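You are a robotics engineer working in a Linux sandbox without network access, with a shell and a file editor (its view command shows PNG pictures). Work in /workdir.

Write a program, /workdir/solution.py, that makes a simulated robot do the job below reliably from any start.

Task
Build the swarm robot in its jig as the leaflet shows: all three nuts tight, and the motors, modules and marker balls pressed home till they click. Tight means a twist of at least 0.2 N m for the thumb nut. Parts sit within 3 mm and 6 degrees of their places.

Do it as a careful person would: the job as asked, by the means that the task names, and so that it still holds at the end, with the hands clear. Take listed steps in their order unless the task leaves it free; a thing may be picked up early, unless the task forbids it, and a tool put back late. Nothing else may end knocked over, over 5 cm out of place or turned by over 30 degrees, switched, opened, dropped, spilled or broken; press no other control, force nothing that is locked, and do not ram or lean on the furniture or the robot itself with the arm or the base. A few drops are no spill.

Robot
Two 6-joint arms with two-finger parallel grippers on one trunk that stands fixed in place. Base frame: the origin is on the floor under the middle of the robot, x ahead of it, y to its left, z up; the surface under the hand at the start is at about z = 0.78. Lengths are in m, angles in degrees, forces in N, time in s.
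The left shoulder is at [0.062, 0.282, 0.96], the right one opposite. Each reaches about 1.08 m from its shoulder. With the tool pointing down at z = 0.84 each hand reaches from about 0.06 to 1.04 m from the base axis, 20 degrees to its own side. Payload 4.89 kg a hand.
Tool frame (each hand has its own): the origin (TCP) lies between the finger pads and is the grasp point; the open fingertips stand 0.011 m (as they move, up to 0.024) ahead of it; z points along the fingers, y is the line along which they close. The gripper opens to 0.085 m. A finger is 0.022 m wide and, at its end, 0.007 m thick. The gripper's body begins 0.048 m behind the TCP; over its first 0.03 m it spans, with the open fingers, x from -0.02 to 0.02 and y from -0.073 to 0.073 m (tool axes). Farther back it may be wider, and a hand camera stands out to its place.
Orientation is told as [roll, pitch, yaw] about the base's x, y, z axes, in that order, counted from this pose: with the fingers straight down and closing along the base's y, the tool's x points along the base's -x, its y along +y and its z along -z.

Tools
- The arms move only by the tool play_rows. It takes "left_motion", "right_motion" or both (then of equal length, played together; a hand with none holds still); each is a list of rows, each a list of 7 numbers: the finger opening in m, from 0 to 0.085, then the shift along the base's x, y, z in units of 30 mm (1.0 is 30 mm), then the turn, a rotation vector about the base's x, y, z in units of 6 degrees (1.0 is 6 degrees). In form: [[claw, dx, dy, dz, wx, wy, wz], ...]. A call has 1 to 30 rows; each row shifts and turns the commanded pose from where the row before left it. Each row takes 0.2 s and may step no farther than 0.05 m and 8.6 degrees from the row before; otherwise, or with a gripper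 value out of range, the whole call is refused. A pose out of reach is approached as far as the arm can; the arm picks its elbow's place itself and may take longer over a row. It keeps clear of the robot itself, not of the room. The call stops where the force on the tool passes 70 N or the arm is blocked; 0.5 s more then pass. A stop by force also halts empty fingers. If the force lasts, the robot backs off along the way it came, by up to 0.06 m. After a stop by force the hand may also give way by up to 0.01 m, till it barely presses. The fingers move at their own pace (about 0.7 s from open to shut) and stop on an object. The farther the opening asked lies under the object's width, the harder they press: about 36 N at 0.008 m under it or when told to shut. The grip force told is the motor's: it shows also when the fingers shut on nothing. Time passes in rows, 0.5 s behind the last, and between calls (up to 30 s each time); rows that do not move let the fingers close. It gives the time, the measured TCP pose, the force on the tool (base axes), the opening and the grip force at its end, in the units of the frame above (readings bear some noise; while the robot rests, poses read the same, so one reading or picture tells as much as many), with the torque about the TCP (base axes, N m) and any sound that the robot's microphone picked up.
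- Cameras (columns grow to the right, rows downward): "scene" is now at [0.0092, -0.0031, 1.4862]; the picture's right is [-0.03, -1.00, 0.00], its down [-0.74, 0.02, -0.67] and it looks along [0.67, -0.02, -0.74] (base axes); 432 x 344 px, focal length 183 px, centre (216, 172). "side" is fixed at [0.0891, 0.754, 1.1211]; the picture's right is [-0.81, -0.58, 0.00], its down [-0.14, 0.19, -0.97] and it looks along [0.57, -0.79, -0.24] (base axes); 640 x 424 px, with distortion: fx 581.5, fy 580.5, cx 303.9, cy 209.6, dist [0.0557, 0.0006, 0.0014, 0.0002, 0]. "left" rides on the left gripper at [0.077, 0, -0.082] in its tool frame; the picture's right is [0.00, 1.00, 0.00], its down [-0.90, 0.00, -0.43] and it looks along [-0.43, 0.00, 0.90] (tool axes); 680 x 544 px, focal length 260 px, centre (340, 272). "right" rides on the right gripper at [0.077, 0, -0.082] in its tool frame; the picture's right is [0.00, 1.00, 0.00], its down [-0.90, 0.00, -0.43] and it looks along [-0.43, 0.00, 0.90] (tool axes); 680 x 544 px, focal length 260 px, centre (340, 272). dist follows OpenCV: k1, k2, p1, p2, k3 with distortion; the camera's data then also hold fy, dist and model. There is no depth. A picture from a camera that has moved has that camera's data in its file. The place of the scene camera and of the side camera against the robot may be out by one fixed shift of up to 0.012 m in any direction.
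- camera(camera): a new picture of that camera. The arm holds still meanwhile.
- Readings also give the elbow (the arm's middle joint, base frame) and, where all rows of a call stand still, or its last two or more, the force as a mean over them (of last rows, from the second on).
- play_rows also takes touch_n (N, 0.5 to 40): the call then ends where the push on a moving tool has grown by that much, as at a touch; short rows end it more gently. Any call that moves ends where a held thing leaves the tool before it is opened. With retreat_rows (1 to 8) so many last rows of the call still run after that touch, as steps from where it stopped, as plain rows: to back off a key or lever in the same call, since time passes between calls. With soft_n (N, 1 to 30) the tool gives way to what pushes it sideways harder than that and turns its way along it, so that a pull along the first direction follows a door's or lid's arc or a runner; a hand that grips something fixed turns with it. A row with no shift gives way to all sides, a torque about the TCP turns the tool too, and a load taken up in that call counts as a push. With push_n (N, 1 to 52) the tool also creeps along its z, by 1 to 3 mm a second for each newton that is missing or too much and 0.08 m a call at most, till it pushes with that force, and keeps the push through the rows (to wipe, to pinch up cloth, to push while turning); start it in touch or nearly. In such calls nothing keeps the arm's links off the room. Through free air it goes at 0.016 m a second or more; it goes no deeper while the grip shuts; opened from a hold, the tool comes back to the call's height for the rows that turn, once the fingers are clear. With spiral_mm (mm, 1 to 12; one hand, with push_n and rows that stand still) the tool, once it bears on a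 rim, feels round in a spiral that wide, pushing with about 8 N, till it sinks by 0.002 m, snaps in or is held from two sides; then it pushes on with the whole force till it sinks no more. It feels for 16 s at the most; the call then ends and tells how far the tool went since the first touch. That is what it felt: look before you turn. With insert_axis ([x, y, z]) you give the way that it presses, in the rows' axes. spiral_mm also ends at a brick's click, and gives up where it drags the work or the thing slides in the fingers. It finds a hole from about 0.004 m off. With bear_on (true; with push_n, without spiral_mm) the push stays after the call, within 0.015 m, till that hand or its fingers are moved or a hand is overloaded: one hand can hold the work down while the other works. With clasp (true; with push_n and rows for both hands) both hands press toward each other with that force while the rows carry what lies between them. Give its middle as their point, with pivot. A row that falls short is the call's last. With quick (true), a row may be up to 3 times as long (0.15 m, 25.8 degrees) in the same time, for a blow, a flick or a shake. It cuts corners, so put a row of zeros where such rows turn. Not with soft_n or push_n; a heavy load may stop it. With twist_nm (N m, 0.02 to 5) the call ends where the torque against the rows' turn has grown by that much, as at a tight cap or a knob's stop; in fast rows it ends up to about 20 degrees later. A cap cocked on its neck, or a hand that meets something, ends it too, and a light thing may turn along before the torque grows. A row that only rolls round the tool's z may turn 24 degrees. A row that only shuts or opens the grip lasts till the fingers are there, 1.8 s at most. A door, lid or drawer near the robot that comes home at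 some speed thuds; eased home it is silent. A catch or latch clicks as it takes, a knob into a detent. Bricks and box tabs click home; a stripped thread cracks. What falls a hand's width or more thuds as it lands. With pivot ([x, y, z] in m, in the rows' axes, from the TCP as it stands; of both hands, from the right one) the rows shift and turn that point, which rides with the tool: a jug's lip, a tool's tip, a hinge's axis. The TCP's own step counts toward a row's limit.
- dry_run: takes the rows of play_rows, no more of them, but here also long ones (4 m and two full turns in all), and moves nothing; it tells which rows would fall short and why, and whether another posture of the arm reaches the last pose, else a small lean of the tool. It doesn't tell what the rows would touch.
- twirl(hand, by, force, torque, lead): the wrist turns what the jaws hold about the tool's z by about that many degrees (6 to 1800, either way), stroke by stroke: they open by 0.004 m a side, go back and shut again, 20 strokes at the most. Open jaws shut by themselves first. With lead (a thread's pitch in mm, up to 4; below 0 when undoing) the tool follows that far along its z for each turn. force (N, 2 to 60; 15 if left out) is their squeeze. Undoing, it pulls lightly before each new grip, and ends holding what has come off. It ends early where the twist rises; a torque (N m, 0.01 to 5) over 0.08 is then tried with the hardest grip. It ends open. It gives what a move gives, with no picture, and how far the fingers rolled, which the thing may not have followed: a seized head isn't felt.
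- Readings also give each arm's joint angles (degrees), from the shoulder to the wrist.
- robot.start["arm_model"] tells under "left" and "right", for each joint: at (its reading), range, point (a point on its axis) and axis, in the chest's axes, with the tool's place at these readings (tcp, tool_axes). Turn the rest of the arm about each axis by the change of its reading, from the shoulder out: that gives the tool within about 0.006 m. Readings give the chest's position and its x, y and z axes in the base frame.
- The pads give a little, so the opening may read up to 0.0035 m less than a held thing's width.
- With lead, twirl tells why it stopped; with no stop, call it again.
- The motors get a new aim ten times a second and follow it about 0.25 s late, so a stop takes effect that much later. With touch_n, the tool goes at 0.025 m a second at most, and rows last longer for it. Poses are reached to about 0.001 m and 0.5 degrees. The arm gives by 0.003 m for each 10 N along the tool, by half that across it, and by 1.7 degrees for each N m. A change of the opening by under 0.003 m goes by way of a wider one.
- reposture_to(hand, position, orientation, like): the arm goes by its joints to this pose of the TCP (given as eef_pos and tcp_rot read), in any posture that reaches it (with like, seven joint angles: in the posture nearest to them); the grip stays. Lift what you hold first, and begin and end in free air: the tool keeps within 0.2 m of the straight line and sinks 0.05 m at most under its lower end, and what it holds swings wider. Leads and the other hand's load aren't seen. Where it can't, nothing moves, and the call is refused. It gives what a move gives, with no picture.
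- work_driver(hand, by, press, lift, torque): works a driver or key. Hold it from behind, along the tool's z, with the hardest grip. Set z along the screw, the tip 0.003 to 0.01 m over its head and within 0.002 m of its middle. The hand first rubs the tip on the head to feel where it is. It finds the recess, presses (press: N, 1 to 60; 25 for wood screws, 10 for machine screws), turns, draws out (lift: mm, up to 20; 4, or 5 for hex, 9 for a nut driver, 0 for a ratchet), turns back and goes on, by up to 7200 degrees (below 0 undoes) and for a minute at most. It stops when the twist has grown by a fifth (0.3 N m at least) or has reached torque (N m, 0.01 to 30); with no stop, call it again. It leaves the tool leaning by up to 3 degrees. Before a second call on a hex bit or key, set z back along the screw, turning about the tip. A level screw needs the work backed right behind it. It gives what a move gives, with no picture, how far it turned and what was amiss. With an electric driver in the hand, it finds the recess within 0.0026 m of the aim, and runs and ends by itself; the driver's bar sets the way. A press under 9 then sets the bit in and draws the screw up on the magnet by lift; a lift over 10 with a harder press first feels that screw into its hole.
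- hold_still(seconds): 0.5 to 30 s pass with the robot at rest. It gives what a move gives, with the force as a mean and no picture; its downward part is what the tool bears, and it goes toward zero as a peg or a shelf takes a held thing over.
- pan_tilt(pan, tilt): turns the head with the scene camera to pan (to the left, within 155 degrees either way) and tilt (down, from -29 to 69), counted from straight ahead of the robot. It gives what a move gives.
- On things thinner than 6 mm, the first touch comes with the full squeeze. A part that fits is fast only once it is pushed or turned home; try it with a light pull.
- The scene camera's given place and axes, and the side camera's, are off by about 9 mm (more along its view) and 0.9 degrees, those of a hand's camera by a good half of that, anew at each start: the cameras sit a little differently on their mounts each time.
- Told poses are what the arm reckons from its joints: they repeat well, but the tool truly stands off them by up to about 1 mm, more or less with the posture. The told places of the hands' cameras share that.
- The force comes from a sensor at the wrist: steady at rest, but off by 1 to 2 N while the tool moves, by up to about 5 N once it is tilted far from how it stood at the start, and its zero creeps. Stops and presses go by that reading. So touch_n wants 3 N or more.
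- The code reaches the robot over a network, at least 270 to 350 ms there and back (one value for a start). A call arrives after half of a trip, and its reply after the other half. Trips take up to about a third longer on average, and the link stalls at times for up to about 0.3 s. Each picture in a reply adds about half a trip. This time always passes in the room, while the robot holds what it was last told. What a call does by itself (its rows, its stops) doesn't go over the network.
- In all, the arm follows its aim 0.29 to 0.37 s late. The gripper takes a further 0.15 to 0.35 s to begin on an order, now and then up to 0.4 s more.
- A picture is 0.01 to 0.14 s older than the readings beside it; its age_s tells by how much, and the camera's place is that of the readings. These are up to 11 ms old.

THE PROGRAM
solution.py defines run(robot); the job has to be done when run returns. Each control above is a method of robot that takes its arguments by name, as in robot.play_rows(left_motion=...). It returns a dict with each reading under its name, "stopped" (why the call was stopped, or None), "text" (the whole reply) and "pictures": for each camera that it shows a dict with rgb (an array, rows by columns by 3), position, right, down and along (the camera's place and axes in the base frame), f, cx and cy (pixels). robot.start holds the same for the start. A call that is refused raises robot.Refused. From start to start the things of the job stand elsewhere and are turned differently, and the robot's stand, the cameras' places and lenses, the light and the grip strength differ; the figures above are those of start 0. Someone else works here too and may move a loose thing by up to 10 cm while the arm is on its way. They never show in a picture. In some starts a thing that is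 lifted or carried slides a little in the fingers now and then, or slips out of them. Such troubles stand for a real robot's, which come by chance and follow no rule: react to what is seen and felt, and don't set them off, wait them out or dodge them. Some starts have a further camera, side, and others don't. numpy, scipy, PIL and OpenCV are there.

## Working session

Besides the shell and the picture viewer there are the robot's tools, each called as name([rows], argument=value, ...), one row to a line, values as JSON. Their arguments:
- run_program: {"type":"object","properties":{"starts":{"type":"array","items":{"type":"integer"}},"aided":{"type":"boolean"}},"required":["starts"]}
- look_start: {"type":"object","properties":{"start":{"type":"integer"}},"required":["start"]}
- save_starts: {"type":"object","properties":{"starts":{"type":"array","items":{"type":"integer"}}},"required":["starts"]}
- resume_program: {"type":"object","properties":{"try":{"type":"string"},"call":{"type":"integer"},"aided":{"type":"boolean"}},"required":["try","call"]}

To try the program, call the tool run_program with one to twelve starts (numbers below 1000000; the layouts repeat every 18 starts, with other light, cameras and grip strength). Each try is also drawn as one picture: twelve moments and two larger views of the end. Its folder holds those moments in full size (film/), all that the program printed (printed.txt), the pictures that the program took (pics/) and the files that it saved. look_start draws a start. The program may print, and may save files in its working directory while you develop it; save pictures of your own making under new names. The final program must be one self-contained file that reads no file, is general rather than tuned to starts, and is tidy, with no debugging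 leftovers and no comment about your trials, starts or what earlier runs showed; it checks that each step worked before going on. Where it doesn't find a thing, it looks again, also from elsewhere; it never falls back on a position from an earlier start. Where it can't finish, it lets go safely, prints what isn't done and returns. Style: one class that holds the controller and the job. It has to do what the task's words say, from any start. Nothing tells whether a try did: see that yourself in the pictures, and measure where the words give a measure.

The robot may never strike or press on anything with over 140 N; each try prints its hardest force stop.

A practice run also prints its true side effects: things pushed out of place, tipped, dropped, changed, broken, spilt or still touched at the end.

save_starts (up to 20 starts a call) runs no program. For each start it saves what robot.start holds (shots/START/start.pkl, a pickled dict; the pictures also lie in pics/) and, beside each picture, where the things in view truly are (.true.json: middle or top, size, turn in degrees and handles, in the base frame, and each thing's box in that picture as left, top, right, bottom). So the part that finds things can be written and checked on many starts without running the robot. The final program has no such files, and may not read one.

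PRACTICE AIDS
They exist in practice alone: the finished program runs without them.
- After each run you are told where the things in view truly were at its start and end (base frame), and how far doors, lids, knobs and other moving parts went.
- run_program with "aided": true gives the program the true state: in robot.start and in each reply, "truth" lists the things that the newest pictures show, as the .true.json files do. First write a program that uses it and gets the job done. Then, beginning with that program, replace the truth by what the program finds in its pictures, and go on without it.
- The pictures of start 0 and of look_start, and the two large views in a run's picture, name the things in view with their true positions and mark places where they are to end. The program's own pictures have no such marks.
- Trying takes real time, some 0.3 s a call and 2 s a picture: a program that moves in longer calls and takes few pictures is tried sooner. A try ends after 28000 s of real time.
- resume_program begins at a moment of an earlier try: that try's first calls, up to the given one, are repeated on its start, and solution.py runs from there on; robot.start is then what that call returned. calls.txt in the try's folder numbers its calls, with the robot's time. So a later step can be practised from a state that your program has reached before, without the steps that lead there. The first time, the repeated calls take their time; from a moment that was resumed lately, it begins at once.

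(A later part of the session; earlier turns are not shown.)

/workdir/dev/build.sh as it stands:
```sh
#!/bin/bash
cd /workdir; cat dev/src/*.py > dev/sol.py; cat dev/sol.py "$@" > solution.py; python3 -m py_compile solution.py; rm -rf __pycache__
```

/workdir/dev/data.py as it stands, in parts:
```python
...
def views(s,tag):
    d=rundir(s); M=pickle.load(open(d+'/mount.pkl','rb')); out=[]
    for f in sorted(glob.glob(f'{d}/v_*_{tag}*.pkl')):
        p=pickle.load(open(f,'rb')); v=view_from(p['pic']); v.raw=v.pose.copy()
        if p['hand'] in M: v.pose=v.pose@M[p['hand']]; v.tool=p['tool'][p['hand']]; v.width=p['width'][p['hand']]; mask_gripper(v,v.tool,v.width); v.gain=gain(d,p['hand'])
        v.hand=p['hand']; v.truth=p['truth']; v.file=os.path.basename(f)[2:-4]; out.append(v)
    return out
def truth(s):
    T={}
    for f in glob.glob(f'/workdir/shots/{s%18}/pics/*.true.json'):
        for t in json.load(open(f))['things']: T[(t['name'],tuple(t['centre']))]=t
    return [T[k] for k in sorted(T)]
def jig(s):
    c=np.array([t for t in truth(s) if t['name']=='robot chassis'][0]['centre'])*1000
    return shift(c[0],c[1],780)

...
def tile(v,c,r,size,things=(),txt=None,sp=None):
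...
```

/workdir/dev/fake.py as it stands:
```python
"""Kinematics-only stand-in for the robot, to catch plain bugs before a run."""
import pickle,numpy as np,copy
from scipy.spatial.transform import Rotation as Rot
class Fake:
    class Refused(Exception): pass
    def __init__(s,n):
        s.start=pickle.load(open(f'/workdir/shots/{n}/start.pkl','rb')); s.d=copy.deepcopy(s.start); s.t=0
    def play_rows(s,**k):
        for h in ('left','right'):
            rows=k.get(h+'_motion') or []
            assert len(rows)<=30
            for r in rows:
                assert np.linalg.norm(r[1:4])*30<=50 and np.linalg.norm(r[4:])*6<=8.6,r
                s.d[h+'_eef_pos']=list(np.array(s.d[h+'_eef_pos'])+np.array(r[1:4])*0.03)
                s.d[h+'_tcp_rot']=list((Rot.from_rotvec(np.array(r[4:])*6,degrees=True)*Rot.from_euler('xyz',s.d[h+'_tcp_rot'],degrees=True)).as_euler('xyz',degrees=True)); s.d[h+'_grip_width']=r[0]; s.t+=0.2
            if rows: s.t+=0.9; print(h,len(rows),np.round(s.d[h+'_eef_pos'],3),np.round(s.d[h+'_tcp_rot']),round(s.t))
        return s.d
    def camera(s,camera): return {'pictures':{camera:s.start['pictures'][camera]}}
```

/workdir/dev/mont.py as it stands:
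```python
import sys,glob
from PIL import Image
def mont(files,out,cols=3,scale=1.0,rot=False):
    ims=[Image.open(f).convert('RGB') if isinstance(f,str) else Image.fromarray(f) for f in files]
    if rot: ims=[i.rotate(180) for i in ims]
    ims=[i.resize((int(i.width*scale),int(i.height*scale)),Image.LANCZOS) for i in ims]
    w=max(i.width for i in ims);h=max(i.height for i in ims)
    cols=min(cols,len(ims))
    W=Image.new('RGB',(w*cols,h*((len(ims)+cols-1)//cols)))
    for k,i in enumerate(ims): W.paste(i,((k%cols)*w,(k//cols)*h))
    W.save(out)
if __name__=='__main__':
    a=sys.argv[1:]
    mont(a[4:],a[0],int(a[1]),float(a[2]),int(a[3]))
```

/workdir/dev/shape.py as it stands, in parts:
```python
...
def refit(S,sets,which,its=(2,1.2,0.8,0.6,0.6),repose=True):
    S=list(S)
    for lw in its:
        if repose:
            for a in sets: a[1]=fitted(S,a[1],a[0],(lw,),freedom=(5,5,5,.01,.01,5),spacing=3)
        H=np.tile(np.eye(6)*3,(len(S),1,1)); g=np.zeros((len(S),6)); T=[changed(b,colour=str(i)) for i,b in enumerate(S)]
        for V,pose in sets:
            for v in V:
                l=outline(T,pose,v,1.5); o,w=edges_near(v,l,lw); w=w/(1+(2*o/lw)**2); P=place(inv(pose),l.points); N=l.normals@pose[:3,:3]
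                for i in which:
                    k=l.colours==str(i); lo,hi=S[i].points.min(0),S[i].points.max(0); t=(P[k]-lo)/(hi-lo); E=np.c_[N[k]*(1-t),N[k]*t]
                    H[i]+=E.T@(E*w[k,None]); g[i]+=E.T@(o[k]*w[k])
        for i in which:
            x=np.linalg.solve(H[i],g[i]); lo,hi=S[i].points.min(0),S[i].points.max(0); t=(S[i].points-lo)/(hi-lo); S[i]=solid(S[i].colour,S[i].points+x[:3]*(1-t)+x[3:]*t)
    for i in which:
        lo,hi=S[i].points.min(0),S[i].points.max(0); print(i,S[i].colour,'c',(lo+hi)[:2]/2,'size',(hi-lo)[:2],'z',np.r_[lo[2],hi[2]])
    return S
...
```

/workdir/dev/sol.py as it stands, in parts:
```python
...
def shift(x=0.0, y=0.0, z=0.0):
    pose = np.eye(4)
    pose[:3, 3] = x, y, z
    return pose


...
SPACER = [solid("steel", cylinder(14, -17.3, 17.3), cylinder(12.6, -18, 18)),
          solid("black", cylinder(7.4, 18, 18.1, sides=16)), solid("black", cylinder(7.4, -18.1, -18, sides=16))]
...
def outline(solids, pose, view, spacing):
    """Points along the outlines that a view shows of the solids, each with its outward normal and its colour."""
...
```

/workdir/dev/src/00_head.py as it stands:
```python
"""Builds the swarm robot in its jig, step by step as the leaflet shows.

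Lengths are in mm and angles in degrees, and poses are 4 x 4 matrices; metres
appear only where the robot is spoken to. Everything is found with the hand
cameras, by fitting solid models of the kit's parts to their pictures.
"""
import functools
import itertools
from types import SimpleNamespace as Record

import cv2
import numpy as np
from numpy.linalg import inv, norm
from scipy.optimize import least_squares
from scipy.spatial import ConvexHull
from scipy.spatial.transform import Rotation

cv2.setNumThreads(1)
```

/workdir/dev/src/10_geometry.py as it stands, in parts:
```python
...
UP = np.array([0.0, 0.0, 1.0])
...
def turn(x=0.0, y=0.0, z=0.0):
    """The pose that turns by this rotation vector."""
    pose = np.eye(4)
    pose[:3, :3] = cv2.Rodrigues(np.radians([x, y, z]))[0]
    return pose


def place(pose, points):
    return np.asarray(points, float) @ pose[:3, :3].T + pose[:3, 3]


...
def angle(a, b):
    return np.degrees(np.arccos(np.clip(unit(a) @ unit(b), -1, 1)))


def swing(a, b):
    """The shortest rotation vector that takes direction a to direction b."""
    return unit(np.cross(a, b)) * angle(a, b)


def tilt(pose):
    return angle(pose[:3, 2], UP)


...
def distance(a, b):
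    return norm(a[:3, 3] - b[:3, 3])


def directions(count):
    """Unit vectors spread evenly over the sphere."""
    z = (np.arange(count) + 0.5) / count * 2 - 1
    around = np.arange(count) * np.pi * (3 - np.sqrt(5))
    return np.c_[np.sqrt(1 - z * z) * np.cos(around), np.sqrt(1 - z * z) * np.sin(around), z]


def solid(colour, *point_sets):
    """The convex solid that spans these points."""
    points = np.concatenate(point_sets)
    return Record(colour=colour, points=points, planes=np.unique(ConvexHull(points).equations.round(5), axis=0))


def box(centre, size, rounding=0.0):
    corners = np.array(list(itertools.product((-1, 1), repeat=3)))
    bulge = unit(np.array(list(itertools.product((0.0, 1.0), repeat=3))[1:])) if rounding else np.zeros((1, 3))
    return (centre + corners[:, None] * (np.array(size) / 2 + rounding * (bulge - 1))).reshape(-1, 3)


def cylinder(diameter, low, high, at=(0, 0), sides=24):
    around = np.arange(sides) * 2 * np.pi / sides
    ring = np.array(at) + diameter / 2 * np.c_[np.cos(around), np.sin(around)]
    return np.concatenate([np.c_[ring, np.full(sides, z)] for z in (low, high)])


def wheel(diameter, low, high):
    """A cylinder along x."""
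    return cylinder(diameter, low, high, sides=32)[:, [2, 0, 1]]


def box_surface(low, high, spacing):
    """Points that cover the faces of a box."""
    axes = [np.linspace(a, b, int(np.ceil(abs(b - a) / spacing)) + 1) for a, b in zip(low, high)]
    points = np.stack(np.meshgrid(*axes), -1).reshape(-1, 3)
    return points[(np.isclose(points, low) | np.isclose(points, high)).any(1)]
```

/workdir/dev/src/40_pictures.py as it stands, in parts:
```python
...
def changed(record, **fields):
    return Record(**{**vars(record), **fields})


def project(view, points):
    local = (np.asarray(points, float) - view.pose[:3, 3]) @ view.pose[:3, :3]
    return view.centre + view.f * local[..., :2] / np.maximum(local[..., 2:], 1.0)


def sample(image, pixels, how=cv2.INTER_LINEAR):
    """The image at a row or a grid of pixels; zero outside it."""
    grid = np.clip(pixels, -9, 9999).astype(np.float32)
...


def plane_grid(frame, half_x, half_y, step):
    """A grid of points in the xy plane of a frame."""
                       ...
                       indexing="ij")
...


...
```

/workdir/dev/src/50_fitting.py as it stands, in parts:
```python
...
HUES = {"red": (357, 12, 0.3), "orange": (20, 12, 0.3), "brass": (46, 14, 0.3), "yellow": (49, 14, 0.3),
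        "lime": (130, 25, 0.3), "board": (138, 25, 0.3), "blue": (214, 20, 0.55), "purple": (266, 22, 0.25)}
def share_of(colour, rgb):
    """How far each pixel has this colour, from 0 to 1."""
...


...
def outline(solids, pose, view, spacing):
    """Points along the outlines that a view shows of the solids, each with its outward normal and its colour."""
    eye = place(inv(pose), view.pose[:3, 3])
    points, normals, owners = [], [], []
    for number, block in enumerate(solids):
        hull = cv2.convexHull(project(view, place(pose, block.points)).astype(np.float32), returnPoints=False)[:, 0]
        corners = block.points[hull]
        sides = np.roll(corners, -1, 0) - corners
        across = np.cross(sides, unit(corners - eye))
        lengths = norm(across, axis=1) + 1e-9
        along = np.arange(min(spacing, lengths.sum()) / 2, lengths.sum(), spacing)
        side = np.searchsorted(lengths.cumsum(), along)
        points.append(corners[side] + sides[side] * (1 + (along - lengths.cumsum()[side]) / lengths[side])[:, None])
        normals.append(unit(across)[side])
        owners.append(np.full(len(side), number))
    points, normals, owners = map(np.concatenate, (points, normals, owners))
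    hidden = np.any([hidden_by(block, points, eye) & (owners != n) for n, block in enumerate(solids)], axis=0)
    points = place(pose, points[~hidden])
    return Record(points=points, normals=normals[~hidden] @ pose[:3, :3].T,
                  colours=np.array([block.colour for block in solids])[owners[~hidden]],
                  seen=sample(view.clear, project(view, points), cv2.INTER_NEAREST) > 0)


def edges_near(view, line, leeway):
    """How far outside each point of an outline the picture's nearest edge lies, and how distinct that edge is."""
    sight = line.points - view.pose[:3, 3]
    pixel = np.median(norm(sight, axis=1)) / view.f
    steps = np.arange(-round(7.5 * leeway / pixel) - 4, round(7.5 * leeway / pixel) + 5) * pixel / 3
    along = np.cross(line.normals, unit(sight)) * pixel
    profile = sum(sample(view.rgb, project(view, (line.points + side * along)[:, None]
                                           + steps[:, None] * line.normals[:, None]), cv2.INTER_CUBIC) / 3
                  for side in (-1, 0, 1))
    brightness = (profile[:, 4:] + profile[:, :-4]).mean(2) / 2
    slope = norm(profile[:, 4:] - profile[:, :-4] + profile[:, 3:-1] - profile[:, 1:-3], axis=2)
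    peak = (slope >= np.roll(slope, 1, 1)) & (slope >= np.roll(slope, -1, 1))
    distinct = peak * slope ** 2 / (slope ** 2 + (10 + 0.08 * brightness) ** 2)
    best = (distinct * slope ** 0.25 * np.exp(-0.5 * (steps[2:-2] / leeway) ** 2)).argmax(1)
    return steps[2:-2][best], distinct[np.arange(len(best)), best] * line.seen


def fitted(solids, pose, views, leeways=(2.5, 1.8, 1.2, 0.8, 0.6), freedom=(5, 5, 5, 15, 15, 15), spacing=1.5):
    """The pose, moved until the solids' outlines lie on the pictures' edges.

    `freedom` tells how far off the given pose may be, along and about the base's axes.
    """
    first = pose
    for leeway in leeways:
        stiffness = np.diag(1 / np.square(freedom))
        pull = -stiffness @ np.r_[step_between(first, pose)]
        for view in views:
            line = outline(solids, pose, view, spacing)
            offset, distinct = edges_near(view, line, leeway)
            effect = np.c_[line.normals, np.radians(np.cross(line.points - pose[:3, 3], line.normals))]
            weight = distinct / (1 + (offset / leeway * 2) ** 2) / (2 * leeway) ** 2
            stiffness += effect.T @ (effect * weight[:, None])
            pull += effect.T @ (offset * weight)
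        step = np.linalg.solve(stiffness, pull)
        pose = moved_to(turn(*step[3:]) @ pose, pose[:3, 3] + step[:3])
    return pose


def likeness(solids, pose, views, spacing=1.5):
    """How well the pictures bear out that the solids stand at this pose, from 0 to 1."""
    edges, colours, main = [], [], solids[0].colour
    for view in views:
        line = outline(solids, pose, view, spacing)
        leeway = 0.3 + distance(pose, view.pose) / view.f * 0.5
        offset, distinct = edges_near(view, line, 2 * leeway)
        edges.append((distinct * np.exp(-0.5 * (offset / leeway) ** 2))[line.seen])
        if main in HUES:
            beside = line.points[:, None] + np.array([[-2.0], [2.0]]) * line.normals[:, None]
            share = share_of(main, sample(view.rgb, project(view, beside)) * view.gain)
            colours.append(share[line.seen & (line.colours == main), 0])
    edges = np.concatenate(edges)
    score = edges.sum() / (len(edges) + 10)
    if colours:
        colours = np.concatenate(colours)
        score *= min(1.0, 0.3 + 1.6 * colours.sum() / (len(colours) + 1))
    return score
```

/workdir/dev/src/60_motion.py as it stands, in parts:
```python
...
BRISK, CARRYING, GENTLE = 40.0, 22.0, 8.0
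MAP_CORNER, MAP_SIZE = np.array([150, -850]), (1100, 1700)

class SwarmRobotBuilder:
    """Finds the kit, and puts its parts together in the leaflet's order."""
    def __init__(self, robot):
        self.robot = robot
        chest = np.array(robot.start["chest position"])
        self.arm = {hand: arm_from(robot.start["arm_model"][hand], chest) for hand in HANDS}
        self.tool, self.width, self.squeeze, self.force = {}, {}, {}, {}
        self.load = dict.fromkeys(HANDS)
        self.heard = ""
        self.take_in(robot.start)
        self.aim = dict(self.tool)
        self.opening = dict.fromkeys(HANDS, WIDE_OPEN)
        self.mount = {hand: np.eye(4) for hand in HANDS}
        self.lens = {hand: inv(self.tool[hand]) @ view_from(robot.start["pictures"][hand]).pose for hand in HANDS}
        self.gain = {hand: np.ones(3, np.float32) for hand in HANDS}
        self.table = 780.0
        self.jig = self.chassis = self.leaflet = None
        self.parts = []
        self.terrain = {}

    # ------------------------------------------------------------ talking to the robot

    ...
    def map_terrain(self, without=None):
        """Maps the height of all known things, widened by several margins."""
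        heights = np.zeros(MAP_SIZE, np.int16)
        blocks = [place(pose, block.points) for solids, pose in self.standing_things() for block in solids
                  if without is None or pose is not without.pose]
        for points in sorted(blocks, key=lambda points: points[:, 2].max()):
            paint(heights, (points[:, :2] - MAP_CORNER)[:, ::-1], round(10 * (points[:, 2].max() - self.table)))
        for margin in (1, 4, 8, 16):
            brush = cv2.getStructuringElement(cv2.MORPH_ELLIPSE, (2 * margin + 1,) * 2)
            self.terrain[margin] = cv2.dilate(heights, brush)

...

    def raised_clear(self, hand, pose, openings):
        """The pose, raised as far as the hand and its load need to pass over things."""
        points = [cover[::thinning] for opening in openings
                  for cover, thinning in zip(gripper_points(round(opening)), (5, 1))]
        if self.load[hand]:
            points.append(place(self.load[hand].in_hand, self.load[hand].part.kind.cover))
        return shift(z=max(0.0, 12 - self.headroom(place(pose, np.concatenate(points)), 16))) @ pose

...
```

```bash
cd /workdir/dev; sed -i 's/for V,pose in sets:/for V,pose,*_ in sets:/' shape.py; time python3 shape.py; python3 -c "
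from data import *
v=views(25,'cal')[0]; p=jig(25)@shift(0,-185,30); l=outline(SPACER[:1],p,v,5); print(((l.points-p[:3,3])*l.normals).sum(1))"
```

```text
0 orange c [-0.01  0.04] size [159.68 127.77] z [21.38 24.69]
1 red c [-22.16  36.74] size [26.62 51.2 ] z [25.09 31.85]
2 blue c [-22.02 -36.63] size [26.49 50.69] z [24.91 32.31]
3 orange c [32.95  0.07] size [40.3  79.69] z [24.22 30.5 ]
4 steel c [62.11 50.09] size [5.57 5.83] z [24.91 72.31]
5 steel c [ 62.08 -50.08] size [5.81 5.71] z [24.98 72.19]
6 steel c [-62.11   0.01] size [5.78 5.6 ] z [24.95 72.56]
7 black c [-83.89 -58.85] size [ 6.91 24.77] z [ 9.49 25.86]
11 black c [-75.23 -68.22] size [24.26  6.08] z [ 9.43 26.43]
[ 0.08  0.07 -0.34 -0.    0.    0.02] [0.91 0.4  0.4  0.   0.   0.13]
0 board c [-0.13  0.04] size [155.74 123.49] z [-0.27 -0.19]
1 steel c [7.89 0.08] size [25.83 25.88] z [ 0.25 20.12]
2 purple c [-0.07 42.1 ] size [12.76 25.63] z [0.09 7.98]
3 yellow c [ -0.09 -41.91] size [12.71 25.67] z [-0.27  8.35]
4 black c [67.85  0.06] size [7.92 7.56] z [ 0.35 26.04]
5 black c [-62.04  52.02] size [7.72 7.84] z [ 0.22 19.98]
6 black c [-62.05 -51.94] size [7.54 7.79] z [ 0.13 32.07]
7 steel c [67.85  0.07] size [3.38 3.96] z [25.28 31.64]
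8 steel c [-62.12  52.2 ] size [3.93 3.84] z [19.82 25.66]
9 steel c [-62.1  -51.91] size [3.86 3.95] z [31.9  38.08]
[ 0.03  0.03 -0.39 -0.    0.   -0.01] [1.09 0.4  0.48 0.   0.   0.1 ]
0 x c [ 73.27 214.89] size [16.03 40.11] z [ 9.61 19.76]
0 x c [  74.89 -345.03] size [17.48 38.7 ] z [ 9.15 21.7 ]
0 x c [-60.28 344.93] size [17.03 31.37] z [ 8.4  17.04]
0 x c [ -74.97 -360.14] size [16.74 31.7 ] z [ 9.19 16.72]
0 x c [ -1.63 210.29] size [3.89 3.61] z [ 9.44 19.19]
0 x c [   1.33 -300.2 ] size [2.84 2.22] z [ 9.26 13.22]
0 x c [ -74.86 -300.11] size [2.19 2.27] z [ 9.09 13.45]
[16.56 14.84  7.12  6.95  6.95  6.95  6.95 11.88 14.95 14.17  8.73  7.    7.    7.    7.   15.24]
real	0m12.143s
user	0m11.788s
sys	0m0.512s
```

```bash
cd /workdir/dev; cat > src/20_kit.py <<'E'


# ---------------------------------------------------------------- the kit
# The frames of the jig and of the chassis lie on the table, under the middle of the
# chassis; the board's lies in the middle of its upper face. A loose part's z points
# up once it is fitted, and its first solid is the one that it is recognised by.

STUDS = np.array([(62.0, 50.0), (62.0, -50.0), (-62.0, 0.0)])
POSTS = ((68, 0, 26), (-62, 52, 20), (-62, -52, 32))
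CORNERS = tuple(itertools.product((-1, 1), repeat=2))
MAT_TOP, PLATE_TOP, STUD_TOP = 9.0, 25.0, 73.0
BOARD_AT_REST = shift(0, -185, 21.3)
BOARD_FITTED = 63.4

MAT = [solid("mat", box((0, 0, MAT_TOP / 2), (260, 800, MAT_TOP)))]
FIXTURES = [
    *(solid("black", box((x * 75.5, y * 59, 17.7), (24.5, 25, 17.4))) for x, y in CORNERS),
    *(solid("black", box((75, y, 15), (18, 40, 12))) for y in (215, -345)),
    *(solid("black", box((x, y, 13), (17, 31.5, 8))) for x, y in ((-60, 345), (-75, -360))),
    *(solid("steel", cylinder(4.5, MAT_TOP, 19.5, (0, y), 8)) for y in (150, 210, 270)),
    *(solid("steel", cylinder(3, MAT_TOP, 13.5, at, 8)) for at in ((0, -300), (0, -360), (-75, -300))),
]
CHASSIS = [
    solid("orange", *(cylinder(15.8, 21.5, PLATE_TOP, (x * 72, y * 56), 16) for x, y in CORNERS)),
    solid("red", box((-22, 36.7, 28.6), (26.6, 51, 7.2))),
    solid("blue", box((-22, -36.7, 28.6), (26.6, 51, 7.2))),
    solid("orange", box((33, 0, 27.8), (40.4, 79.6, 5.6))),
    *(solid("steel", cylinder(5.8, PLATE_TOP, STUD_TOP - 2, at, 12), cylinder(3.5, PLATE_TOP, STUD_TOP - 0.4, at, 12))
      for at in STUDS),
]
BOARD = [
    solid("board", box((0, 0, -0.15), (155.8, 123.6, 0.3))),
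    solid("steel", box((8, 0, 10), (25.9, 25.9, 20))),
    solid("purple", box((0, 42, 4), (12.8, 25.7, 8))),
    solid("yellow", box((0, -42, 4), (12.8, 25.7, 8))),
    *(solid("black", cylinder(7.9, 0, top, (x, y), 12)) for x, y, top in POSTS),
    *(solid("steel", cylinder(4, top, top + 5.8, (x, y), 8)) for x, y, top in POSTS),
    *(solid("yellow", cylinder(15, 0, 0.1, at)) for at in STUDS),
]
BATTERY = [solid("lime", box((0, -11.3, 10), (72.2, 11.6, 2.4), 1)), solid("black", box((0, 0, 0), (72, 34, 22), 2.5))]
SPACER = [solid("steel", cylinder(14, -17.3, 17.3), cylinder(12.6, -18, 18)),
          solid("black", cylinder(7.4, 18, 18.1, sides=16)), solid("black", cylinder(7.4, -18.1, -18, sides=16))]
NUT = [solid("brass", cylinder(25.6, -4.5, 4.5, sides=32)), solid("brass", cylinder(13, -9.5, -4.5)),
       solid("black", cylinder(6.5, 4.5, 4.6, sides=16)), solid("black", cylinder(6.5, -9.6, -9.5, sides=16))]
BALL = [solid("grey", 9.55 * directions(150)), solid("black", cylinder(13, -16.5, -6))]
LEAFLET = [solid("paper", box((x + 80, 0, x * 0.88 + 9), (160, 380, x * 1.76 + 18))) for x in range(0, 150, 10)]


def motor(colour):
    return [solid(colour, box((0, 0, 0), (24, 20, 20), 1)), solid("steel", box((-20.5, 0, 0), (17, 19, 19), 3)),
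            solid("black", box((-30.6, 0, 0), (2.8, 19.8, 19.8))),
            solid("black", wheel(44, 24.5, 31.5), wheel(41, 23, 33)),
            solid(colour, wheel(32, 22.7, 23)), solid(colour, wheel(32, 33, 33.3))]


def module(colour):
    return [solid(colour, box((0, 0, 0), (24, 13, 22), 1)), solid("brass", box((0, 0, -14), (17.5, 5, 6)))]


def spun(attitude, step, through=360):
    """The attitude, turned about the vertical in steps."""
    return [turn(z=yaw) @ attitude for yaw in range(0, through, step)]


def kind_of(name, solids, rests, **more):
    """A kind of part; `rests` are the attitudes in which it may be found lying."""
    cover = np.concatenate([surface(block, 2.5) for block in solids])
    return Record(name=name, solids=solids, rests=rests, cover=cover, radius=norm(cover, axis=1).max(), **more)


UPRIGHT = np.eye(4)
MOTOR_RESTS = spun(turn(y=-12), 15) + spun(turn(y=90), 30, 90)
MODULE_RESTS = spun(UPRIGHT, 20, 180) + spun(turn(y=90), 20) + spun(turn(x=90), 20) + spun(turn(x=180), 20, 180)
KINDS = {kind.name: kind for kind in (
    kind_of("red motor", motor("red"), MOTOR_RESTS, count=1),
    kind_of("blue motor", motor("blue"), MOTOR_RESTS, count=1),
    kind_of("battery", BATTERY, spun(UPRIGHT, 10), count=1),
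    kind_of("radio module", module("purple"), MODULE_RESTS, count=1),
    kind_of("nut", NUT, [UPRIGHT, turn(x=180), *spun(turn(y=20), 45), *spun(turn(y=42), 45), *spun(turn(y=90), 30)], count=3),
    kind_of("sensor module", module("yellow"), MODULE_RESTS, count=1),
    kind_of("ball", BALL, [UPRIGHT, *spun(turn(y=80), 30)], count=3),
    kind_of("spacer", SPACER, [UPRIGHT, *spun(turn(y=90), 15, 180)], count=3),
)}
E
cat >> src/10_geometry.py <<'E'


def surface(block, spacing):
    """Points that cover the faces of a solid."""
    low, high = block.points.min(0), block.points.max(0)
    middle = (low + high) / 2
    spokes = box_surface(low, high, spacing) - middle
    overshoot = spokes @ block.planes[:, :3].T / -(block.planes @ (*middle, 1))
    return middle + spokes / overshoot.max(1, keepdims=True)
E
cat >> src/50_fitting.py <<'E'


def edge_field(rgb):
    """For each pixel how distinct an edge it is, and the same times the cosine and sine of twice its direction."""
    dx, dy = (cv2.Sobel(rgb, cv2.CV_32F, *order, scale=1 / 8) for order in ((1, 0), (0, 1)))
    xx, yy, xy = (dx * dx).sum(2), (dy * dy).sum(2), (dx * dy).sum(2)
    return np.dstack([xx + yy, xx - yy, 2 * xy]) / (xx + yy + (5 + 0.06 * rgb.mean(2, np.float32)) ** 2)[..., None]


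def promise(colour, views, grid):
    """How much the views suggest a thing of this colour at each point; grey things show by their curved edges."""
    total, seen = 0.0, 0.5
    for view in views:
        if colour in HUES:
            sign = share_of(colour, view.rgb * view.gain)
        else:
            edges = cv2.GaussianBlur(edge_field(cv2.GaussianBlur(view.rgb, (0, 0), 0.8)), (0, 0), 5)
            sign = edges[..., 0] - norm(edges[..., 1:], axis=2)
        pixels = project(view, grid)
        weight = sample(view.clear, pixels, cv2.INTER_NEAREST) * (250 / norm(grid - view.pose[:3, 3], axis=2)) ** 2
        total, seen = total + sample(sign, pixels) * weight, seen + weight
    return total / seen


def views_of(views, point, count=4):
    """The nearest views that have a point and what is round it in clear sight."""
    around = point + 8 * np.r_[np.eye(3), -np.eye(3)]
    clear = [view for view in views if sample(view.clear, project(view, around), cv2.INTER_NEAREST).all()]
    return sorted(clear, key=lambda view: norm(view.pose[:3, 3] - point))[:count]


def close_up(view, point, radius):
    """The view from the same place, straight at a point, with one pixel for each millimetre there."""
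    sight = place(inv(view.pose), point)
    pose = view.pose @ turn(*swing(UP, sight))
    pixels = project(view, plane_grid(pose @ shift(z=norm(sight)), radius, radius, 1).swapaxes(0, 1))
    return changed(view, pose=pose, f=norm(sight), centre=np.full(2, radius), rgb=sample(view.rgb, pixels),
                   clear=sample(view.clear, pixels, cv2.INTER_NEAREST))


def rough_poses(kind, views, spot, floors, count=4):
    """The resting poses near a spot, on floors of these heights, whose outlines best meet edges and colour."""
    main, fields = kind.solids[0], []
    for view in views:
        view = close_up(view, spot, round(kind.radius) + 30)
        share = share_of(main.colour, view.rgb * view.gain) if main.colour in HUES else view.clear * np.float32(0)
        field = np.dstack([edge_field(view.rgb)[..., 1:], *np.gradient(share)[::-1]]) * view.clear[..., None]
        fields.append((view, cv2.GaussianBlur(field, (0, 0), 1.0)))
    offsets = np.concatenate([plane_grid(shift(z=floor), 14, 14, 2).reshape(-1, 3) for floor in floors])
    ranked = []
    for rest in kind.rests:
        low = shift(*(spot - place(rest, main.points.mean(0)))[:2], -place(rest, kind.cover)[:, 2].min()) @ rest
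        total, points = 0.0, 0
        for view, field in fields:
            line = outline(kind.solids, shift(*offsets.mean(0)) @ low, view, 3.0)
            x, y = (line.normals @ view.pose[:3, :2]).T
            tinted = -3.0 * (line.colours == main.colour)
            pixels = project(view, line.points) + ((offsets - offsets.mean(0)) @ view.pose[:3, :2])[:, None]
            expected = np.c_[x * x - y * y, 2 * x * y, x * tinted, y * tinted].astype(np.float32)
            total, points = total + np.tensordot(sample(field, pixels), expected, 2), points + len(x)
        ranked.append((total.max() / points ** 0.7, shift(*offsets[total.argmax()]) @ low))
    return [pose for _, pose in sorted(ranked, key=lambda entry: -entry[0])[:count]]
E
cat > src/70_finding.py <<'E'

    # ------------------------------------------------------------ finding things

    def identify(self, kind, views, spot):
        """How sure it is that a part of this kind rests near the spot, and its pose."""
        views = views_of(views, spot)
        if len(views) < 2:
            return 0.0, None
        low, high = np.percentile(self.ground(plane_grid(shift(*spot), 14, 14, 2)), (20, 80))
        found = []
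        for pose in rough_poses(kind, views, spot, np.linspace(low, high, min(round((high - low) / 4.5), 4) + 1)):
            pose = fitted(kind.solids, pose, views)
            cover = place(pose, kind.cover)
            floating = (cover[:, 2] - self.ground(cover, 1)).min()
            sunk = (self.ground(cover, -3) - cover[:, 2]).max()
            found.append((likeness(kind.solids, pose, views) - 0.03 * np.clip(max(floating, sunk) - 1.5, 0, 8), pose))
        return max(found, key=lambda entry: entry[0])

    def search(self, kind, views, area, wanted, tries):
        """The likeliest poses of so many parts of a kind within a grid of points."""
        area = area.copy()
        ground = self.ground(area)
        area[..., 2] = ground + 12
        hope = promise(kind.solids[0].colour, views, area)
        hope *= np.where(self.ground(area, 8) > self.table + MAT_TOP + 1, 0.15, 1.0)
        hope = cv2.GaussianBlur(hope, (0, 0), kind.radius / 4 / norm(area[0, 0, :2] - area[0, 1, :2]))
        found = []
        for _ in range(tries):
            spot = area[np.unravel_index(hope.argmax(), hope.shape)]
            if hope.max() < 0.004 or sum(score > SURE for score, _ in found) >= wanted:
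                break
            score, pose = self.identify(kind, views, spot)
            self.trace.append((kind.name, hope.max(), score, spot, pose))  #DEV
            hope[norm((area - spot)[..., :2], axis=2) < 16] = 0
            if score > DOUBTFUL:
                hope[norm((area - pose[:3, 3])[..., :2], axis=2) < kind.radius + 4] *= score < SURE
                rivals = [entry for entry in found if distance(entry[1], pose) < 14] + [(score, pose)]
                found = [entry for entry in found if distance(entry[1], pose) >= 14]
                found.append(max(rivals, key=lambda entry: entry[0]))
        return sorted(found, key=lambda entry: -entry[0])[:wanted]
E
python3 - <<'E'
s=open('/workdir/dev/src/60_motion.py').read()
a=s.index('        for margin in (1, 4, 8, 16):'); b=s.index('    def raised_clear')
s=s[:a]+'''        self.terrain = {0: heights}

    def ground(self, points, margin=0):
        """The height of the highest thing within the margin of each point sideways; below 0, of the lowest."""
        if margin not in self.terrain:
            brush = cv2.getStructuringElement(cv2.MORPH_ELLIPSE, (2 * abs(margin) + 1,) * 2)
            self.terrain[margin] = (cv2.dilate if margin > 0 else cv2.erode)(self.terrain[0], brush)
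        cells = np.clip((points[..., :2] - MAP_CORNER).round().astype(int), 0, np.array(MAP_SIZE) - 1)
        return self.table + self.terrain[margin][cells[..., 0], cells[..., 1]] / 10

    def headroom(self, points, margin):
        """By how much the points clear everything that is within the margin of them sideways."""
        return (points[:, 2] - self.ground(points, margin)).min()

'''+s[b:]
s=s.replace('"""Maps the height of all known things, widened by several margins."""','"""Maps the height of all known things, but for one part."""')
s=s.replace('MAP_CORNER, MAP_SIZE =','SURE, DOUBTFUL = 0.6, 0.3\nMAP_CORNER, MAP_SIZE =').replace("        self.terrain = {}\n","        self.terrain = {}\n        self.trace = []  #DEV\n")
open('/workdir/dev/src/60_motion.py','w').write(s)
E
./build.sh dev/collect.py; cat >> data.py <<'E'
from fake import Fake
TN={'red motor':('gear motor',(0.6,0,0)),'blue motor':('gear motor',(0.6,0,0)),'battery':('battery pack',(0,0,0)),'radio module':('radio module',(0,0,-3)),'sensor module':('sensor module',(0,0,-3)),'nut':('thumb nut',(0,0,-2.5)),'ball':('marker ball',(0,0,-3.5)),'spacer':('spacer',(0,0,0)),'board':('circuit board',(0,0,18.5))}
def err(name,pose,T):
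    n,o=TN[name]; c=place(pose,o); t=min([t for t in T if t['name']==n],key=lambda t:norm(np.array(t['centre'])*1000-c))
    tl=tilt(pose)
    if name=='spacer': tl=min(tl,180-tl)
    if 'motor' in name: tl=90-angle(pose[:3,0],UP)
    return c-np.array(t['centre'])*1000,tl,t['tilt']
def builder(s):
    b=SwarmRobotBuilder(Fake(s%18)); b.table=779.7; b.jig=b.chassis=jig(s)@shift(z=-0.3); b.parts=[Record(kind=Record(solids=BOARD),pose=b.jig@BOARD_AT_REST)]; b.map_terrain(); return b
ALL=(18,20,21,22,23,25,26,27,29,30,32,33)
E
cat > t7.py <<'E'
from data import *
from multiprocessing import Pool
def one(s):
    b=builder(s); V=views(s,'survey'); T=truth(s); t0=time.process_time(); out=f'{s}:'; bad=[]
    for k in KINDS.values():
        b.trace=[]; F=b.search(k,V,plane_grid(b.jig@shift(-5,0),180,510,3),k.count,30); out+=f' |{k.name[:3]}({len(b.trace)})'
        for sc,p in F:
            e,t1,t2=err(k.name,p,T); wrong=norm(e)>2.8 or (abs(t1-t2)>10 and t2!=90)
            out+=' %.2f'%sc+(f'!{e.round()}{t1:.0f}/{t2}' if wrong else ''); b.parts.append(Record(kind=k,pose=p))
        f=[sc for n,h,sc,sp,p in b.trace if p is not None and norm(err(k.name,p,T)[0])>8]
        if f: out+=' f%.2f'%max(f)
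        if len(F)<k.count: out+=' MISS'
        b.map_terrain()
    return out+' %.0fs'%(time.process_time()-t0)
if __name__=='__main__':
  with Pool(2) as p:
    for r in p.imap(one,[int(a) for a in sys.argv[1:]] or ALL): print(r)
E
export OMP_NUM_THREADS=1 OPENBLAS_NUM_THREADS=1; time python3 t7.py
```

```text
18: |red(3) 0.61 |blu(2) 0.74![-1. -0. -2.]13/94 f0.36 |bat(1) 0.79 |rad(1) 0.70 |nut(5) 0.81 0.81 0.76 f0.47 |sen(1) 0.85 |bal(9) 0.76 0.74 0.73 f0.54 |spa(7) 0.76 0.76 0.70 f0.58 12s
20: |red(1) 0.79 |blu(6) 0.61![-0. -1. -3.]7/3 f0.29 |bat(1) 0.84 |rad(1) 0.75 |nut(30) 0.82 0.70 0.57![-27. -86.   4.]88/0 f0.57 |sen(30) 0.58![-189.  611.   -6.]90/90 f0.58 |bal(15) 0.71 0.63![-109.  666.   -6.]78/0 0.61![-109.  616.   -5.]78/0 f0.63 |spa(5) 0.72 0.71 0.64![-215.   66.  -12.]88/0 f0.64 30s
21: |red(30) 0.57![-0. -2.  3.]10/3 f0.44 |blu(1) 0.80 |bat(3) 0.71 |rad(1) 0.78 |nut(3) 0.77 0.75 0.74 |sen(1) 0.73 |bal(9) 0.79 0.70 0.62![ 36. 413.   4.]80/0 f0.62 |spa(4) 0.78 0.75 0.62![-193.   13.  -11.]87/0 f0.62 34s
22: |red(5) 0.69 |blu(1) 0.73 |bat(1) 0.74 |rad(1) 0.70 |nut(3) 0.77 0.74 0.71 |sen(1) 0.78 |bal(8) 0.76 0.74 0.73 f0.55 |spa(6) 0.73 0.72 0.70 f0.59 13s
23: |red(1) 0.81 |blu(1) 0.76 |bat(5) 0.63![ 3.  3. -3.]7/8 f0.41 |rad(1) 0.68 |nut(5) 0.87 0.84 0.82 f0.52 |sen(1) 0.80 |bal(10) 0.74 0.63![ 30. 396.   4.]77/0 0.62 f0.63 |spa(3) 0.73![ -3. 223. -11.]85/0 0.70![ -1. 260. -12.]89/0 0.67![ -3. 345. -12.]89/0 f0.73 11s
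25: |red(1) 0.79 |blu(2) 0.72 f0.39 |bat(7) 0.77 f0.38 |rad(1) 0.77 |nut(3) 0.86 0.85 0.80 |sen(1) 0.83 |bal(5) 0.71 0.61![ 25. 482.   8.]79/80 0.61![ 25. 546.   8.]80/80 f0.61 |spa(10) 0.78 0.69 0.67![-86. -49. -11.]88/0 f0.67 15s
26: |red(1) 0.82 |blu(2) 0.64 |bat(1) 0.80 |rad(1) 0.70 |nut(4) 0.84 0.83 0.83 f0.52 |sen(1) 0.80 |bal(6) 0.68 0.65![-89. 430.  -5.]76/0 0.61![-90. 382.  -5.]82/0 f0.65 |spa(5) 0.81 0.62![38. 79. -3.]90/0 0.62![ 27. -72.  -2.]88/0 f0.62 10s
27: |red(1) 0.83 |blu(1) 0.65 |bat(1) 0.84 |rad(1) 0.69 |nut(4) 0.84![ 1.  1. -2.]15/16 0.83 0.82![ 2.  1. -2.]44/42 f0.53 |sen(1) 0.83 |bal(11) 0.81 0.79 0.78 f0.57 |spa(11) 0.78 0.71 0.70 f0.59 11s
29: |red(1) 0.78 |blu(1) 0.73 |bat(1) 0.79 |rad(1) 0.77 |nut(4) 0.83 0.83 0.83 f0.50 |sen(1) 0.85 |bal(5) 0.74 0.62![ 27. 401.   5.]79/0 0.61![ 28. 367.   4.]79/0 f0.62 |spa(6) 0.87 0.81 0.61![ 26. -47.   7.]86/90 f0.61 10s
30: |red(1) 0.76 |blu(30) 0.57 f0.39 |bat(5) 0.60 f0.28 |rad(1) 0.75 |nut(4) 0.83 0.81 0.75 f0.58 |sen(1) 0.85 |bal(15) 0.80 0.80 0.78 f0.56 |spa(3) 0.69![ 24. -45.  -2.]83/0 0.69![ 23. -27.  -2.]88/0 0.66![  24. -127.   -2.]86/0 f0.69 32s
32: |red(30) 0.47![-3. -4.  2.]12/21 f0.34 |blu(1) 0.73 |bat(1) 0.70 |rad(1) 0.68 |nut(4) 0.80 0.73 0.73 f0.53 |sen(1) 0.82 |bal(9) 0.81 0.79 0.74 f0.59 |spa(6) 0.79 0.77 0.72 f0.60 32s
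33: |red(1) 0.80 |blu(1) 0.66 |bat(1) 0.69 |rad(1) 0.79 |nut(4) 0.85 0.81 0.79 f0.52 |sen(2) 0.84 f0.45 |bal(3) 0.68![-239.  626.   -4.]80/0 0.66![-239.  638.   -5.]78/0 0.66![-239.  586.   -5.]80/0 f0.68 |spa(7) 0.83 0.78![-126.   59.  -12.]86/0 0.62![-125.   44.  -11.]90/0 f0.78 9s
real	2m19.298s
user	3m39.707s
sys	0m2.672s
```

```bash
cd /workdir/dev; cat > t8.py <<'E'
from data import *
o=[]
for s,n,k in ((23,'spacer',2),(33,'spacer',2),(30,'spacer',1),(33,'ball',1),(32,'red motor',1),(21,'red motor',1),(30,'blue motor',1),(23,'battery',1),(30,'battery',1)):
    b=builder(s); V=views(s,'survey'); K=KINDS[n]
    sc,p=b.search(K,V,plane_grid(b.jig@shift(-5,0),180,510,3),K.count,7 if K.count>1 else 2)[k-1]
    o+=[tile(v,p[:3,3],K.radius+12,155,[(K.solids,p)],f'{s} {sc:.2f}',3) for v in (views_of(V,p[:3,3])*2)[:4]]
mont(o,'../pics/m.png',12)
E
python3 t8.py
```

```text
(no output)
```

View /workdir/pics/m.png

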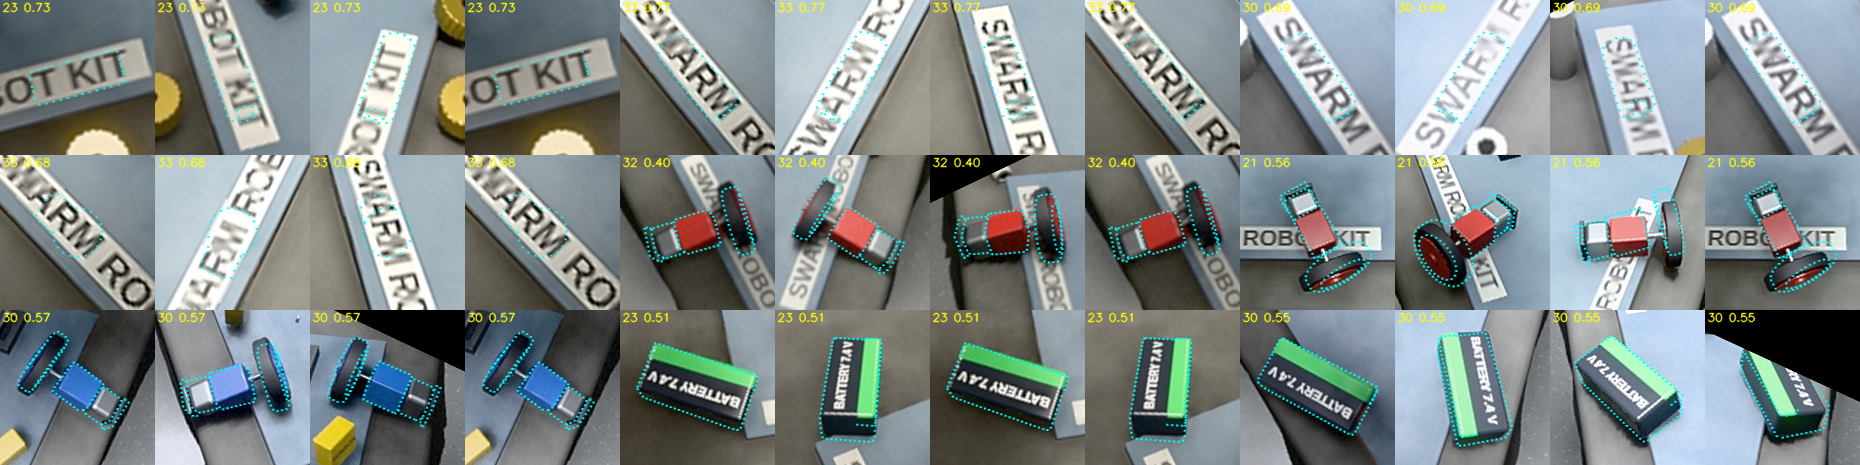

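```bash
cd /workdir/dev; cat > ed.py <<'E'
import re
def sub(f,a,b,n=1):
    f='/workdir/dev/src/'+f if not f.startswith('/') else f; s=open(f).read(); assert a in s,('NOT FOUND',a[:70]); assert n==0 or s.count(a)==n,('MANY',a[:70]); open(f,'w').write(s.replace(a,b))
def redef(f,text):
    """replace a whole function or method by name"""
    f='/workdir/dev/src/'+f; s=open(f).read(); text=text.strip('\n')+'\n'; ind,name=re.match(r'( *)def (\w+)',text).groups()
    m=re.search(r'^%sdef %s\(.*?\n(?=\n*(?:\Z|^ {0,%d}\S))'%(ind,name,len(ind)),s,re.S|re.M); assert m,name
    open(f,'w').write(s[:m.start()]+text+s[m.end():])
E
python3 - <<'E'
from ed import *
sub('50_fitting.py','''    points = place(pose, points[~hidden])
    return Record(points=points, normals=normals[~hidden] @ pose[:3, :3].T,
                  colours=np.array([block.colour for block in solids])[owners[~hidden]],
''','''    points, owners = place(pose, points[~hidden]), owners[~hidden]
    return Record(points=points, normals=normals[~hidden] @ pose[:3, :3].T, owners=owners,
                  colours=np.array([block.colour for block in solids])[owners],
''')
redef('50_fitting.py','''
def edges_near(view, line, leeway):
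    """How far outside each point of an outline the nearest edge that runs along with it lies, and how distinct it is."""
    pixel = np.median(norm(line.points - view.pose[:3, 3], axis=1)) / view.f
    steps = np.arange(-round(7.5 * leeway / pixel) - 4, round(7.5 * leeway / pixel) + 5) * pixel / 3
    pixels = project(view, line.points[:, None] + steps[:, None] * line.normals[:, None])
    profile = sample(view.rgb, pixels, cv2.INTER_CUBIC).astype(np.float32)
    slope = profile[:, 4:] - profile[:, :-4] + profile[:, 3:-1] - profile[:, 1:-3]
    traits = np.c_[line.points / 3.5, line.normals * 1.3, line.owners * 9]
    neighbours = np.exp(-0.5 * cdist(traits, traits, "sqeuclidean").clip(0, 40), dtype=np.float32)
    neighbours /= neighbours.sum(1, keepdims=True)
    shared, whole = (np.tensordot(neighbours, slope, 1) ** 2).sum(2), neighbours @ (slope ** 2).sum(2)
    peak = (shared >= np.roll(shared, 1, 1)) & (shared >= np.roll(shared, -1, 1))
    faint = (7 + 0.07 * profile[:, 2:-2].mean(2)) ** 2 + 0.05 * whole.max(1, keepdims=True)
    distinct = peak * shared / (whole + faint)
    best = (distinct * shared ** 0.125 * np.exp(-0.5 * (steps[2:-2] / leeway) ** 2)).argmax(1)
    return steps[2:-2][best], distinct[np.arange(len(best)), best] * line.seen
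''')
sub('00_head.py','from scipy.spatial.transform','from scipy.spatial.distance import cdist\nfrom scipy.spatial.transform')
sub('50_fitting.py','leeways=(2.5, 1.8, 1.2, 0.8, 0.6), freedom=(5, 5, 5, 15, 15, 15), spacing=1.5','leeways=(3, 2.2, 1.6, 1.2, 0.8, 0.6), freedom=(8, 8, 8, 25, 25, 25), spacing=2.0')
sub('50_fitting.py','''            beside = line.points[:, None] + np.array([[-2.0], [2.0]]) * line.normals[:, None]
            share = share_of(main, sample(view.rgb, project(view, beside)) * view.gain)
            colours.append(share[line.seen & (line.colours == main), 0])
''','''            inside = sample(view.rgb, project(view, line.points - 2 * line.normals)[None]) * view.gain
            colours.append(share_of(main, inside)[0, line.seen & (line.colours == main)])
''')
sub('50_fitting.py','edges.append((distinct * np.exp','edges.append((distinct ** 1.5 * np.exp')
redef('70_finding.py','''
    def settled(self, kind, pose, views):
        """How sure it is that a part rests at about this pose, and its exact pose."""
        pose = fitted(kind.solids, pose, views)
        cover = place(pose, kind.cover)
        floating = (cover[:, 2] - self.ground(cover, 1)).min()
        sunk = (self.ground(cover, -3) - cover[:, 2]).max()
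        return likeness(kind.solids, pose, views) - 0.03 * np.clip(max(floating, sunk) - 1.5, 0, 8), pose

    def identify(self, kind, views, spot):
        """How sure it is that a part of this kind rests near the spot, and its pose."""
        views = views_of(views, spot)
        if len(views) < 2:
            return 0.0, None
        low, high = np.percentile(self.ground(plane_grid(shift(*spot), 14, 14, 2)), (20, 80))
        floors = np.linspace(low, high, min(round((high - low) / 4.5), 4) + 1)
        best, guesses = (0.0, None), rough_poses(kind, views, spot, floors)
        for _ in range(3):
            score, pose = max((self.settled(kind, guess, views) for guess in guesses), key=FIRST)
            improved, best = score > max(best[0] + 0.02, 0.7 * DOUBTFUL), max(best, (score, pose), key=FIRST)
            if not improved:
                break
            guesses = [pose @ turn(*nudge) for nudge in np.r_[np.eye(3), -np.eye(3)] * 330 / kind.radius]
        return best
''')
sub('70_finding.py','key=lambda entry: entry[0]','key=FIRST')
sub('70_finding.py','key=lambda entry: -entry[0]','key=FIRST, reverse=True')
sub('60_motion.py','SURE, DOUBTFUL = 0.6, 0.3','SURE, DOUBTFUL = 0.5, 0.25\nFIRST = operator.itemgetter(0)')
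sub('00_head.py','import itertools\n','import itertools\nimport operator\n')
E
./build.sh dev/collect.py; export OMP_NUM_THREADS=1 OPENBLAS_NUM_THREADS=1; time python3 t7.py
```

```text
18: |red(30) 0.49 f0.20 |blu(2) 0.60![-1.  0. -1.]13/94 f0.18 |bat(1) 0.71 |rad(30) 0.42![1. 2. 3.]91/0 f0.31 |nut(30) 0.64 0.61 0.60 f0.30 |sen(1) 0.68 |bal(30) 0.60![-1.  0.  0.]65/80 0.57 0.55 f0.38 |spa(30) 0.60 0.60 0.58 f0.43 62s
20: |red(30) 0.55 f0.20 |blu(30) 0.48![-0. -1. -3.]5/3 f0.17 |bat(1) 0.73 |rad(24) 0.53 f0.12 |nut(30) 0.50 0.50 0.43![-23. 284.   6.]86/0 f0.43 |sen(30) 0.32![-213.  866.    1.]2/90 f0.32 |bal(30) 0.51 0.42 0.33![-152.  240.  -14.]80/0 f0.33 |spa(30) 0.68 0.55 0.50![-216.  146.  -10.]86/0 f0.50 84s
21: |red(30) 0.33 f0.26 |blu(30) 0.59 f0.21 |bat(30) 0.58 f0.36 |rad(29) 0.56 f0.20 |nut(30) 0.55 0.54 0.52 f0.28 |sen(30) 0.51 f0.16 |bal(30) 0.63 0.54 0.51 f0.28 |spa(30) 0.57 0.56 0.53 f0.40 96s
22: |red(30) 0.50 f0.20 |blu(2) 0.62 |bat(1) 0.63 |rad(23) 0.55 f0.25 |nut(30) 0.66 0.58 0.49 f0.30 |sen(1) 0.62 |bal(30) 0.69 0.59 0.54 f0.36 |spa(30) 0.58 0.56 0.53 f0.42 58s
23: |red(3) 0.63 f0.18 |blu(1) 0.62 |bat(30) 0.55![ 2.  2. -1.]8/8 f0.32 |rad(24) 0.44 f0.29 |nut(30) 0.67 0.63 0.60 f0.46 |sen(1) 0.71 |bal(30) 0.68 0.59 0.51![ 1.  2. -0.]68/80 f0.31 |spa(30) 0.65 0.59 0.57 f0.49 44s
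25: |red(30) 0.58 f0.19 |blu(2) 0.62 f0.21 |bat(1) 0.64 |rad(20) 0.50 f0.32 |nut(30) 0.65 0.61 0.59 f0.31 |sen(1) 0.65 |bal(30) 0.75 0.65 0.58 f0.29 |spa(30) 0.56 0.56 0.51 f0.42 55s
26: |red(30) 0.59 f0.22 |blu(30) 0.45 f0.16 |bat(1) 0.70 |rad(30) 0.47 f0.27 |nut(30) 0.61 0.59 0.59 f0.26 |sen(1) 0.62 |bal(30) 0.60 0.57 0.55 f0.31 |spa(12) 0.70 0.66 0.63 f0.48 75s
27: |red(1) 0.60 |blu(30) 0.53 f0.19 |bat(1) 0.71 |rad(25) 0.46 f0.21 |nut(30) 0.62 0.56 0.53![ 2.  1. -2.]44/42 f0.24 |sen(1) 0.63 |bal(30) 0.60 0.58 0.58 f0.28 |spa(30) 0.60 0.54 0.53 f0.35 54s
29: |red(30) 0.54 f0.21 |blu(30) 0.55 f0.20 |bat(1) 0.66 |rad(25) 0.58 f0.36 |nut(30) 0.63 0.62 0.58 f0.33 |sen(1) 0.68 |bal(9) 0.67 0.64 0.62 f0.34 |spa(9) 0.76 0.67 0.65 f0.45 62s
30: |red(30) 0.60 f0.23 |blu(30) 0.43 f0.21 |bat(30) 0.59 f0.36 |rad(30) 0.56 f0.20 |nut(30) 0.60 0.58 0.36![ -59. -400.    6.]92/0 f0.36 |sen(30) 0.41 f0.33 |bal(30) 0.71 0.67 0.54 f0.31 |spa(30) 0.60 0.58 0.56 f0.46 91s
32: |red(30) 0.37![-3. -5.  3.]17/21 f0.20 |blu(30) 0.51 f0.17 |bat(1) 0.62 |rad(27) 0.48 f0.20 |nut(30) 0.60![-0.  0. -3.]4/0 0.60 0.59 f0.32 |sen(1) 0.63 |bal(30) 0.64 0.61 0.53 f0.41 |spa(5) 0.74 0.68 0.63 f0.43 63s
33: |red(30) 0.58 f0.22 |blu(30) 0.52 f0.20 |bat(30) 0.52 f0.30 |rad(24) 0.50 f0.23 |nut(30) 0.58 0.54 0.48 f0.37 |sen(2) 0.62 f0.30 |bal(30) 0.67 0.61 0.55 f0.29 |spa(30) 0.70 0.61 0.58 f0.47 85sTraceback (most recent call last):
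  File "<stdin>", line 36, in <module>
  File "/workdir/dev/ed.py", line 7, in redef
    m=re.search(r'^%sdef %s\(.*?\n(?=\n*(?:\Z|^ {0,%d}\S))'%(ind,name,len(ind)),s,re.S|re.M); assert m,name
                                                                                                     ^
AssertionError: settled

real	7m39.606s
user	13m51.739s
sys	0m1.969s
```

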